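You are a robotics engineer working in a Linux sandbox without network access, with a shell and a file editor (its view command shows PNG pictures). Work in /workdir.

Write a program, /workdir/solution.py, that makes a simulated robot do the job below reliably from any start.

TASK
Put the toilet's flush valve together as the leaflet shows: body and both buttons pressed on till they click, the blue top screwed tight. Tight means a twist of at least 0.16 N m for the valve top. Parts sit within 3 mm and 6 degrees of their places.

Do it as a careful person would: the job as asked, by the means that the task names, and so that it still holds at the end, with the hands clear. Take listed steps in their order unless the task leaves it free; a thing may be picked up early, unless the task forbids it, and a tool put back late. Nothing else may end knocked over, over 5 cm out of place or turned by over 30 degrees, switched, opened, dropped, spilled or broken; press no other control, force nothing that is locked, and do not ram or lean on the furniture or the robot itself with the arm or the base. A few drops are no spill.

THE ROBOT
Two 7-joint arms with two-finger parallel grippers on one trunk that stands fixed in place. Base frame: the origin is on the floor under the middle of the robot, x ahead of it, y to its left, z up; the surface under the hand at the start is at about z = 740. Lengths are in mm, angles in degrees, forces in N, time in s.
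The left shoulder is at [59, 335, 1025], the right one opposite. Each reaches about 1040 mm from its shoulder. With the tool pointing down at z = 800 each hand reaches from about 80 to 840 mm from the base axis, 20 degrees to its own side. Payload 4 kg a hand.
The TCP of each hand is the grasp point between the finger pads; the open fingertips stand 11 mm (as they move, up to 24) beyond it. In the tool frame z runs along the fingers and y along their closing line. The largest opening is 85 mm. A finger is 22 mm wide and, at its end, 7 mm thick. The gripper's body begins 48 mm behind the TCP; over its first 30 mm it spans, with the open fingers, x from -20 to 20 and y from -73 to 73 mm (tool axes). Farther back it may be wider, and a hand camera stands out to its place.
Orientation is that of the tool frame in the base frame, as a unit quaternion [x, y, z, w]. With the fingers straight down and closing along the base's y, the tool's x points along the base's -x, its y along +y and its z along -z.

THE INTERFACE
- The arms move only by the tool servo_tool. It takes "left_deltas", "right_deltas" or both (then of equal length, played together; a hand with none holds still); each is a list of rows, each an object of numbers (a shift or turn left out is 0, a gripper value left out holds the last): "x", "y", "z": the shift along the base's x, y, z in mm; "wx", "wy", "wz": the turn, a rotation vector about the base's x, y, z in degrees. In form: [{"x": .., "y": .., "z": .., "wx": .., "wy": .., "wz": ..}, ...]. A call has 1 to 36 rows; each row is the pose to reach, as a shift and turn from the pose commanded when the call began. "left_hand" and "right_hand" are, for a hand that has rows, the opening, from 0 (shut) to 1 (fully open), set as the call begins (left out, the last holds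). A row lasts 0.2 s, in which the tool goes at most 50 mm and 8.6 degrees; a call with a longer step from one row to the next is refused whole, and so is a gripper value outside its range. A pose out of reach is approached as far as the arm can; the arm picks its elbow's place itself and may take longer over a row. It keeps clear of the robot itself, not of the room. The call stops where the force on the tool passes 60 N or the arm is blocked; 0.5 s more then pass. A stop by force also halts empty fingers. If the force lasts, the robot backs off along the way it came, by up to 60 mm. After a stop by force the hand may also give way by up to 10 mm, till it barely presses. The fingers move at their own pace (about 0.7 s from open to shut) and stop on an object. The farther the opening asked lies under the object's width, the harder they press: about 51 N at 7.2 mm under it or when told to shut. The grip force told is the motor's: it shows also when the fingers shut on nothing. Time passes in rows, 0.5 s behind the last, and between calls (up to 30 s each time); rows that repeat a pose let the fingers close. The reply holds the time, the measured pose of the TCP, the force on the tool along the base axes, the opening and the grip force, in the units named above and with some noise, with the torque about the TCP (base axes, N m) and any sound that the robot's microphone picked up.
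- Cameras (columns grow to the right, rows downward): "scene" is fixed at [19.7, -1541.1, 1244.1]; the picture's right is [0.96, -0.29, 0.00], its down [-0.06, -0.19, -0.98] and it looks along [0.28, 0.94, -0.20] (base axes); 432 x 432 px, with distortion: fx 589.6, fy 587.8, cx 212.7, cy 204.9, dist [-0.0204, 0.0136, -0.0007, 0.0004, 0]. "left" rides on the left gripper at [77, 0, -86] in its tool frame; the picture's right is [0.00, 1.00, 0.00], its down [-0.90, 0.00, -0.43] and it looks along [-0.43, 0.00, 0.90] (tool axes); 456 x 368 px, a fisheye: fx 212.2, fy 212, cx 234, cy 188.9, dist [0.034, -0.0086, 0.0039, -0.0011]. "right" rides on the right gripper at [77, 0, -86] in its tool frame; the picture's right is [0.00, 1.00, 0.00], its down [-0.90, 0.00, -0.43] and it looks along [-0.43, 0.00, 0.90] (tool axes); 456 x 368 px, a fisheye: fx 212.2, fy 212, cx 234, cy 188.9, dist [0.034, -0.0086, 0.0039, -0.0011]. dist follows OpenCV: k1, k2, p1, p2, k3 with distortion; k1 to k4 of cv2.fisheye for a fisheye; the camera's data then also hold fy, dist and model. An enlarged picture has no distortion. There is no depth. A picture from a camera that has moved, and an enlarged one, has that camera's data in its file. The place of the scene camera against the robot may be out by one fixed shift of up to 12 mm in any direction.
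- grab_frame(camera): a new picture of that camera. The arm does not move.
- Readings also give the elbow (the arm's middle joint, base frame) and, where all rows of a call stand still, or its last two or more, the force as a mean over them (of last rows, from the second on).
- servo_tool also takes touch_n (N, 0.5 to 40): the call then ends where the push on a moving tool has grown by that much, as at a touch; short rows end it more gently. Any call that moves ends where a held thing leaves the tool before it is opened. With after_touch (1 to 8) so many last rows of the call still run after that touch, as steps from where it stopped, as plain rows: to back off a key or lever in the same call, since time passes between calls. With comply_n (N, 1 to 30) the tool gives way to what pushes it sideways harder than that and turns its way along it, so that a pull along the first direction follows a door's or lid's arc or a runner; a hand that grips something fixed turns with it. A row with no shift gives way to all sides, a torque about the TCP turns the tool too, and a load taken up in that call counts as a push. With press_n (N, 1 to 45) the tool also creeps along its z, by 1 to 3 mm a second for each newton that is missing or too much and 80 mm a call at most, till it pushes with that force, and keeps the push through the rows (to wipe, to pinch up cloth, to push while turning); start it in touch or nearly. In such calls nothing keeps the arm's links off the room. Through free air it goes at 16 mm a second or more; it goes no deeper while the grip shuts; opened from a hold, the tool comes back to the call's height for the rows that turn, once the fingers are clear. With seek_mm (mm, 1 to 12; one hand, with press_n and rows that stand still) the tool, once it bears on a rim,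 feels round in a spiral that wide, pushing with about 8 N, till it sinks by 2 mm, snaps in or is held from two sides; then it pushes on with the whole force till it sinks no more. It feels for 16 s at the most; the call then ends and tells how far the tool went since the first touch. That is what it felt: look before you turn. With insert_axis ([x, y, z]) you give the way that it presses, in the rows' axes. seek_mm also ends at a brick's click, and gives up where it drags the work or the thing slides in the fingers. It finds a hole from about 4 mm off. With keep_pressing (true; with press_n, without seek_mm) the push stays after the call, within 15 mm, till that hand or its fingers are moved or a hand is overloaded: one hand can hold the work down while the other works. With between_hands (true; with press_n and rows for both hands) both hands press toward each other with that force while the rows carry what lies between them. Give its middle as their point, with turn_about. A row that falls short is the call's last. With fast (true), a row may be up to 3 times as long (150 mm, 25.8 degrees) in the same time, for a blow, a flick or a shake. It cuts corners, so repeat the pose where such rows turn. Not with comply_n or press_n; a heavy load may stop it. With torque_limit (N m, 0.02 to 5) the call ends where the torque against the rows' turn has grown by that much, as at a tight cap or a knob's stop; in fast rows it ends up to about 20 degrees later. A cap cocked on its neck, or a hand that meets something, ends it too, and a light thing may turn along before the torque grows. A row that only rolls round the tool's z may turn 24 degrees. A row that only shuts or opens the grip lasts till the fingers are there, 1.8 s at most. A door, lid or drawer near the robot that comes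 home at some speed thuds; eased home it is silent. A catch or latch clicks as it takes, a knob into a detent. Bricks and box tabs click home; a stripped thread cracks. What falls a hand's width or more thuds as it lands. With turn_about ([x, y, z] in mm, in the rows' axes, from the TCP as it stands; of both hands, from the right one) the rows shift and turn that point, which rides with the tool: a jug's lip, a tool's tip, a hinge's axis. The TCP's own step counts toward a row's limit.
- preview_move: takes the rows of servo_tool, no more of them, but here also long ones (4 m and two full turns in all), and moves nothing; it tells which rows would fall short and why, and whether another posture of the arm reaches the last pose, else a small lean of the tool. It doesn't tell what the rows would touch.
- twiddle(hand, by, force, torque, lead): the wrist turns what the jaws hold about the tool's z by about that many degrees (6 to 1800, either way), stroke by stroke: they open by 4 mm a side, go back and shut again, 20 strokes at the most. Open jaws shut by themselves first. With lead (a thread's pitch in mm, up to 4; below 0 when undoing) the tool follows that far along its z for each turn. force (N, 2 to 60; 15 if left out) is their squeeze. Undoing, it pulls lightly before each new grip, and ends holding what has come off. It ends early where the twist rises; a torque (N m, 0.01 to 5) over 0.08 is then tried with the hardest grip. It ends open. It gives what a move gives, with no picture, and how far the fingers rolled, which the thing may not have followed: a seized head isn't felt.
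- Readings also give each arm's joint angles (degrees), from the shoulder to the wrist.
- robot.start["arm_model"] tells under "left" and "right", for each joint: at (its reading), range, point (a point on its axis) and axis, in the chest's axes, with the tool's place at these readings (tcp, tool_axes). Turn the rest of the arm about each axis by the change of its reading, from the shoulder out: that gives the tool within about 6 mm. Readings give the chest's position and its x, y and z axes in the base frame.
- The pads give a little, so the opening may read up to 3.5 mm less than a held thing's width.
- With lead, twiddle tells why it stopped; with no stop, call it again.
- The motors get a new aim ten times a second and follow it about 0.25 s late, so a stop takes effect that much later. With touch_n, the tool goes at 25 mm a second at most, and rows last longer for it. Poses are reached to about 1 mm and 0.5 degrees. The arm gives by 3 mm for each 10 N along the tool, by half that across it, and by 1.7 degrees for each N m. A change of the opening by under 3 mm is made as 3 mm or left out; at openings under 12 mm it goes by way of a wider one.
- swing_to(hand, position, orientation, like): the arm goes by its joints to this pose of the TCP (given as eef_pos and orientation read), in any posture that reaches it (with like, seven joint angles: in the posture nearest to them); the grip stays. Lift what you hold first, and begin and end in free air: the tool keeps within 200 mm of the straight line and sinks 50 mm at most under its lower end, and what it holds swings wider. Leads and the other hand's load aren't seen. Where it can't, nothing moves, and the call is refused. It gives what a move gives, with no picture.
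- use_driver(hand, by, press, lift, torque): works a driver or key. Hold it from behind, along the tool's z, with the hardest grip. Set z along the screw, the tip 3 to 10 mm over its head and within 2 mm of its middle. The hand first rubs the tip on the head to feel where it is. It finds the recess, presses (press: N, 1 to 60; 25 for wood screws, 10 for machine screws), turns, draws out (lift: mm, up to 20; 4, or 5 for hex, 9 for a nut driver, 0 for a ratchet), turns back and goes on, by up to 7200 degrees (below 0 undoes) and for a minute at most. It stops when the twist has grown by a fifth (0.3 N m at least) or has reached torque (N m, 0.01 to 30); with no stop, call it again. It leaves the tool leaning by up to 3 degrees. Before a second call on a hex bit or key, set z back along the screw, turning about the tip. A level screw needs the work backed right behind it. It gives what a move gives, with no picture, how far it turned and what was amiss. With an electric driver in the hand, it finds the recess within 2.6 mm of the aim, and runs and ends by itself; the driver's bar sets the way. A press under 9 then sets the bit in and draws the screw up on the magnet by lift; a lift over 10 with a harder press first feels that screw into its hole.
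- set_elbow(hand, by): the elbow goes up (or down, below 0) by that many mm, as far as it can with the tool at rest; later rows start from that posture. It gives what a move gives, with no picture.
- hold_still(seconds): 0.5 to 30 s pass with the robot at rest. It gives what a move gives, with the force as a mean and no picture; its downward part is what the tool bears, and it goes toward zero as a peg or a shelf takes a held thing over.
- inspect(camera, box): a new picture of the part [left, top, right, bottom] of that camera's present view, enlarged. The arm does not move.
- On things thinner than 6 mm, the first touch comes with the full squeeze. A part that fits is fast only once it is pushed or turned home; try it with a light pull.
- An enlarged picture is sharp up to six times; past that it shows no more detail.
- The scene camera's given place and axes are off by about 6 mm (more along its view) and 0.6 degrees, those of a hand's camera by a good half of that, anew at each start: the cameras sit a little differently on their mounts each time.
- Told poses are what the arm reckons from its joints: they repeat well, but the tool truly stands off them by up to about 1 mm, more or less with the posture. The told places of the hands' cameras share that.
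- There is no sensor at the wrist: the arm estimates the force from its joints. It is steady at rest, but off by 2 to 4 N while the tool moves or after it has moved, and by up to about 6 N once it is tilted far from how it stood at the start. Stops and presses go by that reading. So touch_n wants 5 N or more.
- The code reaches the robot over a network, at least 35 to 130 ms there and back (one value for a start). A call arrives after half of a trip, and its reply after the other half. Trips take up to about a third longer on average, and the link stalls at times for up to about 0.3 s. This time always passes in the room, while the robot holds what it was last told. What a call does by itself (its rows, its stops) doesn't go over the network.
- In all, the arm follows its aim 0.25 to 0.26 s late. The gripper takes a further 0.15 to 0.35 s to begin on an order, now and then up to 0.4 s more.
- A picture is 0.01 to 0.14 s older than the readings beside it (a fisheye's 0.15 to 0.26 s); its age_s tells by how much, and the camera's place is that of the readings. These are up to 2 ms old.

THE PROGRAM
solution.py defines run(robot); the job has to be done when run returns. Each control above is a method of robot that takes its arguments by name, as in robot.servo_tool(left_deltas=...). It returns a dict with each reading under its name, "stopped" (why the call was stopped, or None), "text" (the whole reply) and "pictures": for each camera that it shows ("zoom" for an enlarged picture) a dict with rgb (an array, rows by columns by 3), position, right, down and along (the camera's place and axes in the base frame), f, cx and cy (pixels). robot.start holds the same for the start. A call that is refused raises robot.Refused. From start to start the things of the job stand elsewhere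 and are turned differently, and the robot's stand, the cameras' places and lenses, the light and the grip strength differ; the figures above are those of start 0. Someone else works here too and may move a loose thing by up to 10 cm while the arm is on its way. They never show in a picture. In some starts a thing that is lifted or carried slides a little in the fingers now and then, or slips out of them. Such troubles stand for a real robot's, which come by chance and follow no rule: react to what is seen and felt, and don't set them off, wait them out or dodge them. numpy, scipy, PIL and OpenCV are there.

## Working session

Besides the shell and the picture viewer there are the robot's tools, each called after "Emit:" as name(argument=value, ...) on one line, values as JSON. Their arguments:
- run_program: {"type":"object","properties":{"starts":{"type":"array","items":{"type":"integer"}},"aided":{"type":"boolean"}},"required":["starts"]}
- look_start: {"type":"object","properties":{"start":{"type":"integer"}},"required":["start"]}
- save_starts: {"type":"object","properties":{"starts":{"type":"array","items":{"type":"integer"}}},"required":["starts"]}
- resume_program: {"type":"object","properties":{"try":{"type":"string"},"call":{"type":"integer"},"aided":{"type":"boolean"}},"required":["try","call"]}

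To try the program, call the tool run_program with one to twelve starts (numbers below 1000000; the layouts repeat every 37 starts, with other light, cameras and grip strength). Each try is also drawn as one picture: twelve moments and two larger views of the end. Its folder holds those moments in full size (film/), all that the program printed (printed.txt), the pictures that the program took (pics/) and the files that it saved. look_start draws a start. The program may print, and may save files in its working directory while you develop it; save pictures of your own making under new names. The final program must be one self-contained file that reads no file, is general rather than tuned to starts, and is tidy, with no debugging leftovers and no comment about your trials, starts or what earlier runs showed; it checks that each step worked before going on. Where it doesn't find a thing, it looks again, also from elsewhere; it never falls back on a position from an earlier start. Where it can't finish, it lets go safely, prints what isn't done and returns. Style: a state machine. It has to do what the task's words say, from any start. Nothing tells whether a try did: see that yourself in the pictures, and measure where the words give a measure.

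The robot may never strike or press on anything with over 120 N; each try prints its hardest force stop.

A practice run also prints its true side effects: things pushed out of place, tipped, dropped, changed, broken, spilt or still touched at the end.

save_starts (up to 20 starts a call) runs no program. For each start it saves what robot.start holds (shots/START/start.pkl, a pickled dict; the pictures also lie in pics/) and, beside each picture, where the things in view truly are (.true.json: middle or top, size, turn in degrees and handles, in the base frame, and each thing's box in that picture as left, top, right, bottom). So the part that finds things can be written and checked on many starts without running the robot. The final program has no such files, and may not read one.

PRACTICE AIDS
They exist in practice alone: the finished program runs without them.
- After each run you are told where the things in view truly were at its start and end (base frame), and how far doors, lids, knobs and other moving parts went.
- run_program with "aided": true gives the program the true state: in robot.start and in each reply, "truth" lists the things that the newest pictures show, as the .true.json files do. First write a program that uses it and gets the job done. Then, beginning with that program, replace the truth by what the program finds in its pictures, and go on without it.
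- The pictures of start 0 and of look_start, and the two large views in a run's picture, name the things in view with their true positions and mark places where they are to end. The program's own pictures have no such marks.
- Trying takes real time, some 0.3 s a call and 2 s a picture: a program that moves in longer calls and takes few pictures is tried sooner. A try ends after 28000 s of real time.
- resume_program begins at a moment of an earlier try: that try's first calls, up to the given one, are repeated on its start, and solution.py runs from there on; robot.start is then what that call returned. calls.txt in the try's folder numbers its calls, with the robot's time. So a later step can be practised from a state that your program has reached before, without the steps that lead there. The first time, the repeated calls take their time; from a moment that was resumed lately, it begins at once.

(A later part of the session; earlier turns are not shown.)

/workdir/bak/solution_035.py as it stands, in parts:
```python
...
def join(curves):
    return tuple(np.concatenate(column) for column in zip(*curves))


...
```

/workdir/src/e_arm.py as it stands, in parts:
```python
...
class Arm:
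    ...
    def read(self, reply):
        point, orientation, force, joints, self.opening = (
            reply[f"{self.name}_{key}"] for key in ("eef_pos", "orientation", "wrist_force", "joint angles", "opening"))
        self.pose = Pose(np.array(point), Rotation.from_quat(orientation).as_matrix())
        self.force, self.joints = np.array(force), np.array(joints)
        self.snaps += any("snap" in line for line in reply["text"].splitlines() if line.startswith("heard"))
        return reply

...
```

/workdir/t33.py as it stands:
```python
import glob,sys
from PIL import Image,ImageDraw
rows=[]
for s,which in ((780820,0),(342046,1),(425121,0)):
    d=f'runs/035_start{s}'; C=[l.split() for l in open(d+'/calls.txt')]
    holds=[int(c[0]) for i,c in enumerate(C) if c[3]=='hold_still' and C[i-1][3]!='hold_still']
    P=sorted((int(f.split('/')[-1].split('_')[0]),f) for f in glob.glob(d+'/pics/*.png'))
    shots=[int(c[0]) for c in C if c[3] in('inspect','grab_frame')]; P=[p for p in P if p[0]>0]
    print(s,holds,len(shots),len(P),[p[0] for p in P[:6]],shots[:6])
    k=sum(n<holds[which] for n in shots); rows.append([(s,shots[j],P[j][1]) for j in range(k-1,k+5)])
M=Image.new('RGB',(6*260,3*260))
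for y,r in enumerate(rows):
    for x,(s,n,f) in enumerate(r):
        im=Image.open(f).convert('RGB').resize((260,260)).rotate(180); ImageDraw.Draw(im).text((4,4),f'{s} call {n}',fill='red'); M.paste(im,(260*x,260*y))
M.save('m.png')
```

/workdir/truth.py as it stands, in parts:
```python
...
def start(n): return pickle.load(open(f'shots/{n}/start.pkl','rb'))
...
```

```bash
cd /workdir; grep -n -B14 -A3 -m1 hold_still runs/036_start216807/calls.txt | cut -d- -f2- | tr '\n' ';'; ls runs/036_start216807/film; sed -n '140,270p' src/f_scene.py | grep -n -A48 "def route"; sed -i "s/for s,which in .*/for s,which in ((216807,0),(198945,0)):/; s/035_start/036_start/; s/3\*260/2*260/" t33.py; python3 t33.py
```

```text
181 266.9 s servo_tool;182 267.9 s servo_tool;183 268.8 s servo_tool;184 268.9 s inspect;185 270.5 s servo_tool;186 270.5 s preview_move;187 272.7 s servo_tool;188 272.7 s inspect;189 274.4 s servo_tool;190 277.2 s servo_tool;191 279.0 s servo_tool;192 280.0 s servo_tool;193 280.1 s preview_move;194 281.6 s servo_tool;195:195 282.7 s hold_still;196 283.7 s hold_still;197 283.8 s preview_move;198 285.1 s servo_tool;00_0s.png
01_27s.png
02_55s.png
03_80s.png
04_106s.png
05_136s.png
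06_171s.png
07_215s.png
08_273s.png
09_339s.png
10_422s.png
11_509s.png
49:    def route(self, stance, goal):
50-        """The lowest free path to a pose, up, over and down as needed, and the stance after it; or None."""
51-        start, chain = stance.pose, stance.arm.chain
52-        room = min(TRAVEL_ROOM, self.room(stance, [goal])[0] - 0.5)
53-        if room < TRAVEL_ROOM / 2:
54-            return None
55-        low, high = sorted([start.point[2], goal.point[2]])
56-        if stance.held is None and length((goal.point - start.point) * LEVEL) > 60:
57-            low = max(low, 875)
58-        heights = np.unique([low, low + 60, *np.maximum(high + np.array([0, 30, 65, 110, 170]), low)])
59-        for long_way, height in product((False, True), heights):
60-            first, last = (chain.within_reach(end.shifted((height - end.point[2]) * UP))
61-                           if height > end.point[2] + 1 else end for end in (start, goal))
62-            path = first.line(last, long_way)
63-            path = (start.line(first) + [first]) * (first is not start) + path
64-            path += ([last] + last.line(goal)) * (last is not goal)
65-            if end := self.follow(stance, path, room):
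66-                return path, end
67-        return None
68-
69-    def vantage(self, stance, target, distance):
70-        """A path to a pose from which the camera looks down at a target, or None."""
71-        chain, options = stance.arm.chain, []
72-        for yaw in range(0, 360, 15):
73-            frame = turn(UP, yaw) @ DOWN
74-            eye = target + distance * unit(UP + 0.2 * frame[:, 0])
75-            pose = chain.within_reach(Pose(eye - frame @ CAMERA_AT, frame))
76-            x, y, z = pose.local(target) - CAMERA_AT
77-            cost = 6 * abs(x / z + 0.2) + 2 * abs(y / z) + chain.strain(pose) + stance.pose.gap(pose) / 400
78-            options.append((cost, pose))
79-        return next((way[0] for pose in cheapest(options, 10) if (way := self.route(stance, pose))), None)
80-
81-    def grip_room(self, stance, shape, grip, poses):
82-        """The clearance of the open hand at each pose, and of the shut hand from all but the thing it takes."""
83-        return np.minimum(self.room(replace(stance, opening=grip.opening), poses),
84-                          self.room(replace(stance, opening=grip.width), poses, [shape]))
85-
86-    def grasps(self, stance, shape, grips):
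87-        """The best grip on a thing for each orientation of the tool, as cost, grip and pose."""
88-        solid, chain, best = self.things[shape], stance.arm.chain, {}
89-        sides = solid.pose.world([heading(90 + spin) for spin in range(0, 360, 15)]) - solid.foot
90-        for grip in grips:
91-            options = [(spin, grip.pose(solid, side)) for spin, side in enumerate(sides) if abs(side[2]) < 0.6]
92-            options = [(spin, pose) for spin, pose in options if pose.along[2] < 0]
93-            rooms = self.grip_room(stance, shape, grip, [pose for _, pose in options]) if options else []
94-            for (spin, pose), room in zip(options, rooms):
95-                cost = grip.cost + (angle(pose.along, -UP) / 45) ** 2 + 2 * abs(pose.frame[2, 1]) + cramp(room)
96-                if room > GRAZE and cost < best.get((grip.lean, spin), [np.inf])[0]:
97-                    best[grip.lean, spin] = cost, grip, pose
216807 [195, 266, 333, 401] 135 135 [1, 2, 9, 10, 11, 12] [1, 2, 8, 9, 10, 11]
198945 [103, 179] 84 84 [1, 2, 11, 12, 13, 14] [1, 2, 9, 10, 11, 12]
```

View /workdir/m.png

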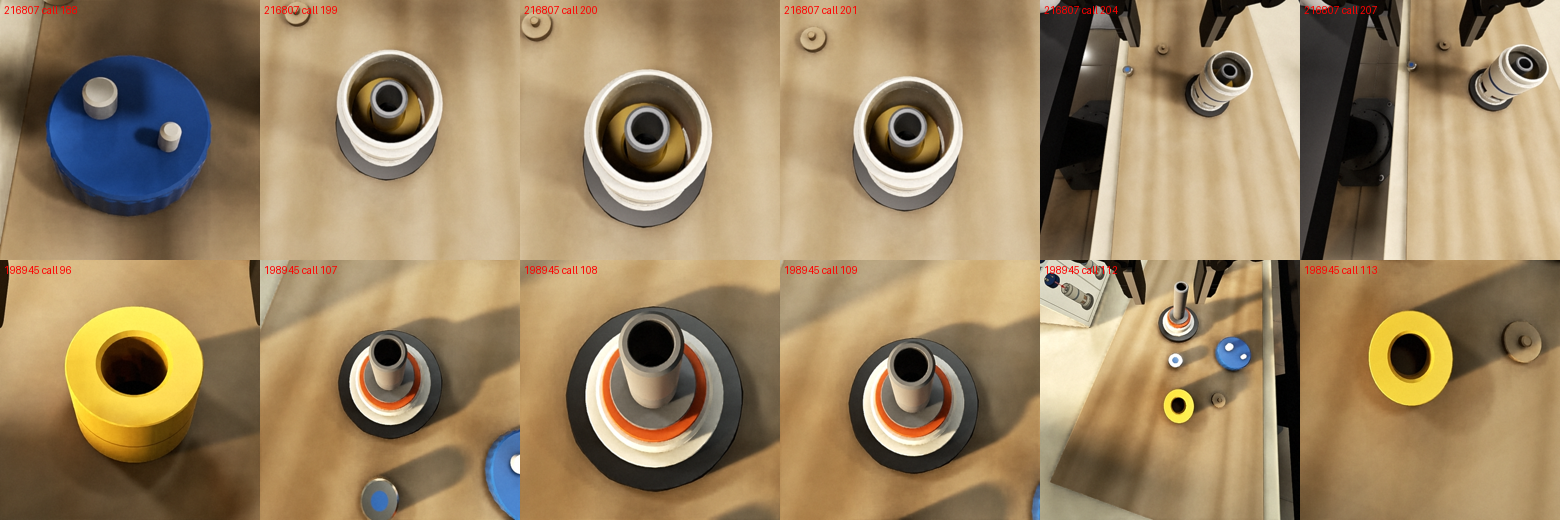

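```bash
cd /workdir && cat > solution.py <<'E'
def run(robot):
    print("\n".join(l[:200] for l in robot.start["text"].splitlines() if not l.startswith(("right", "chest"))))
E
```

```text
(no output)
```

Emit:
resume_program(try="036_start216807", call=194)

```text
start 216807: the program ran to its end; ended at 282 s after 0 calls; force stops 0; side effects: fv top on the floor; picture: runs/037_start216807/film.png
truly, at the start (base frame, mm): valve outlet middle [448.0, 81.0, 784.0], turned -46.0 degrees; outlet washer middle [369.0, 175.0, 759.0], turned -89.0 degrees; lift tube middle [636.0, -53.0, 754.0], turned 95.0 degrees; ring float middle [396.0, 271.0, 765.0], turned -89.0 degrees; valve body middle [562.0, 195.0, 777.0], turned -79.0 degrees; valve top middle [339.0, 49.0, 762.0], turned -27.0 degrees; large flush button middle [455.0, -164.0, 756.0], turned -31.0 degrees; small flush button middle [301.0, 125.0, 757.0], turned 179.0 degrees; flush valve board middle [441.0, 57.0, 752.0], turned -89.0 degrees; flush valve leaflet middle [779.0, -118.0, 873.0], turned -93.0 degrees
truly, at the end (base frame, mm): valve outlet middle [450.0, 79.0, 784.0], turned -46.0 degrees; outlet washer middle [450.0, 79.0, 781.0], turned -86.0 degrees; lift tube middle [449.0, 79.0, 826.0], turned -158.0 degrees; ring float middle [448.0, 79.0, 805.0], turned -94.0 degrees; valve body middle [450.0, 79.0, 818.0], turned 102.0 degrees; valve top middle [252.0, 47.0, 744.0], turned -43.0 degrees; large flush button middle [455.0, -164.0, 756.0], turned -31.0 degrees; small flush button middle [301.0, 125.0, 757.0], turned 179.0 degrees; flush valve board middle [441.0, 57.0, 752.0], turned -89.0 degrees; flush valve leaflet middle [779.0, -118.0, 873.0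], turned -93.0 degrees
time_s: 281.6
left_eef_pos: [374.8, 62.0, 909.5]
left_orientation: [0.734, -0.679, 0.003, 0.005]
left_wrist_force: [0.0, 0.3, 0.0]
left_ft_torque: [-0.21, 0.23, 0.2]
left_opening: 48.7
left_grasp_force: 0.0
left_joint angles: [29.5, 23.8, -13.9, 104.6, 6.3, 52.0, 39.4]
left_elbow: [209.0, 252.0, 1410.0]
left joints allow a turn about the tool's z of: [190.0, -290.0]
heard: thud
stopped in row 6 (left hand): the held thing left the tool; the commanded pose is now the measured one
```

```bash
cd /workdir && cp bak/solution_035.py solution.py && cmp solution.py runs/036_start216807/solution.py && echo "restored"
```

```text
restored
```

```bash
cd /workdir && cmp solution.py runs/035_start834703/solution.py && cmp solution.py runs/036_start766539/solution.py && echo "identical to the tested file"; python3 -c "import ast;ast.parse(open('solution.py').read())" && awk 'length>120' solution.py | wc -l; grep -n -i "open(\|pickle\|truth\|trial\|run 0\|debug" solution.py; grep -n "print(" solution.py; sed -n 1,16p solution.py; grep -c "assembled" runs/03[56]_*/printed.txt | awk -F: '{s+=$2} END{print s" of "NR}'; cat runs/03[56]_*/printed.txt | grep -v assembled | sed 's/^[a-z ]*, //; s/left\|right/X/' | sort | uniq -c
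```

```text
identical to the tested file
0
1442:                print(self.troubles[-1])
1668:        print(f"Not done: {left}." if left else "The valve is assembled.")
1868:                print(f"withdrawing: {trouble}")
"""Assembles a toilet's flush valve with two arms and their hand cameras.

The parts are solids of revolution. They are found by fitting their profiles to the edges and colours in the
pictures, and moved along paths that are checked against a model of the arms and of everything on the table.
A state machine (Job) takes one part after the other through pick, insert, check and press or tighten.
Lengths are in mm, angles in degrees, forces in N.
"""
from collections import Counter
from dataclasses import dataclass, field, replace
from enum import Enum
from functools import cached_property, lru_cache
from itertools import product

import cv2
import numpy as np
from scipy.spatial import cKDTree
23 of 24
      1 Not done: top, small button, large button.
      2 checking: it does not seem to be on its seat
      5 inserting: it did not come to rest at its place
      5 inserting: the X arm was stopped on its way
      3 picking up: it is not where it was
      4 searching: it is nowhere to be seen
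```

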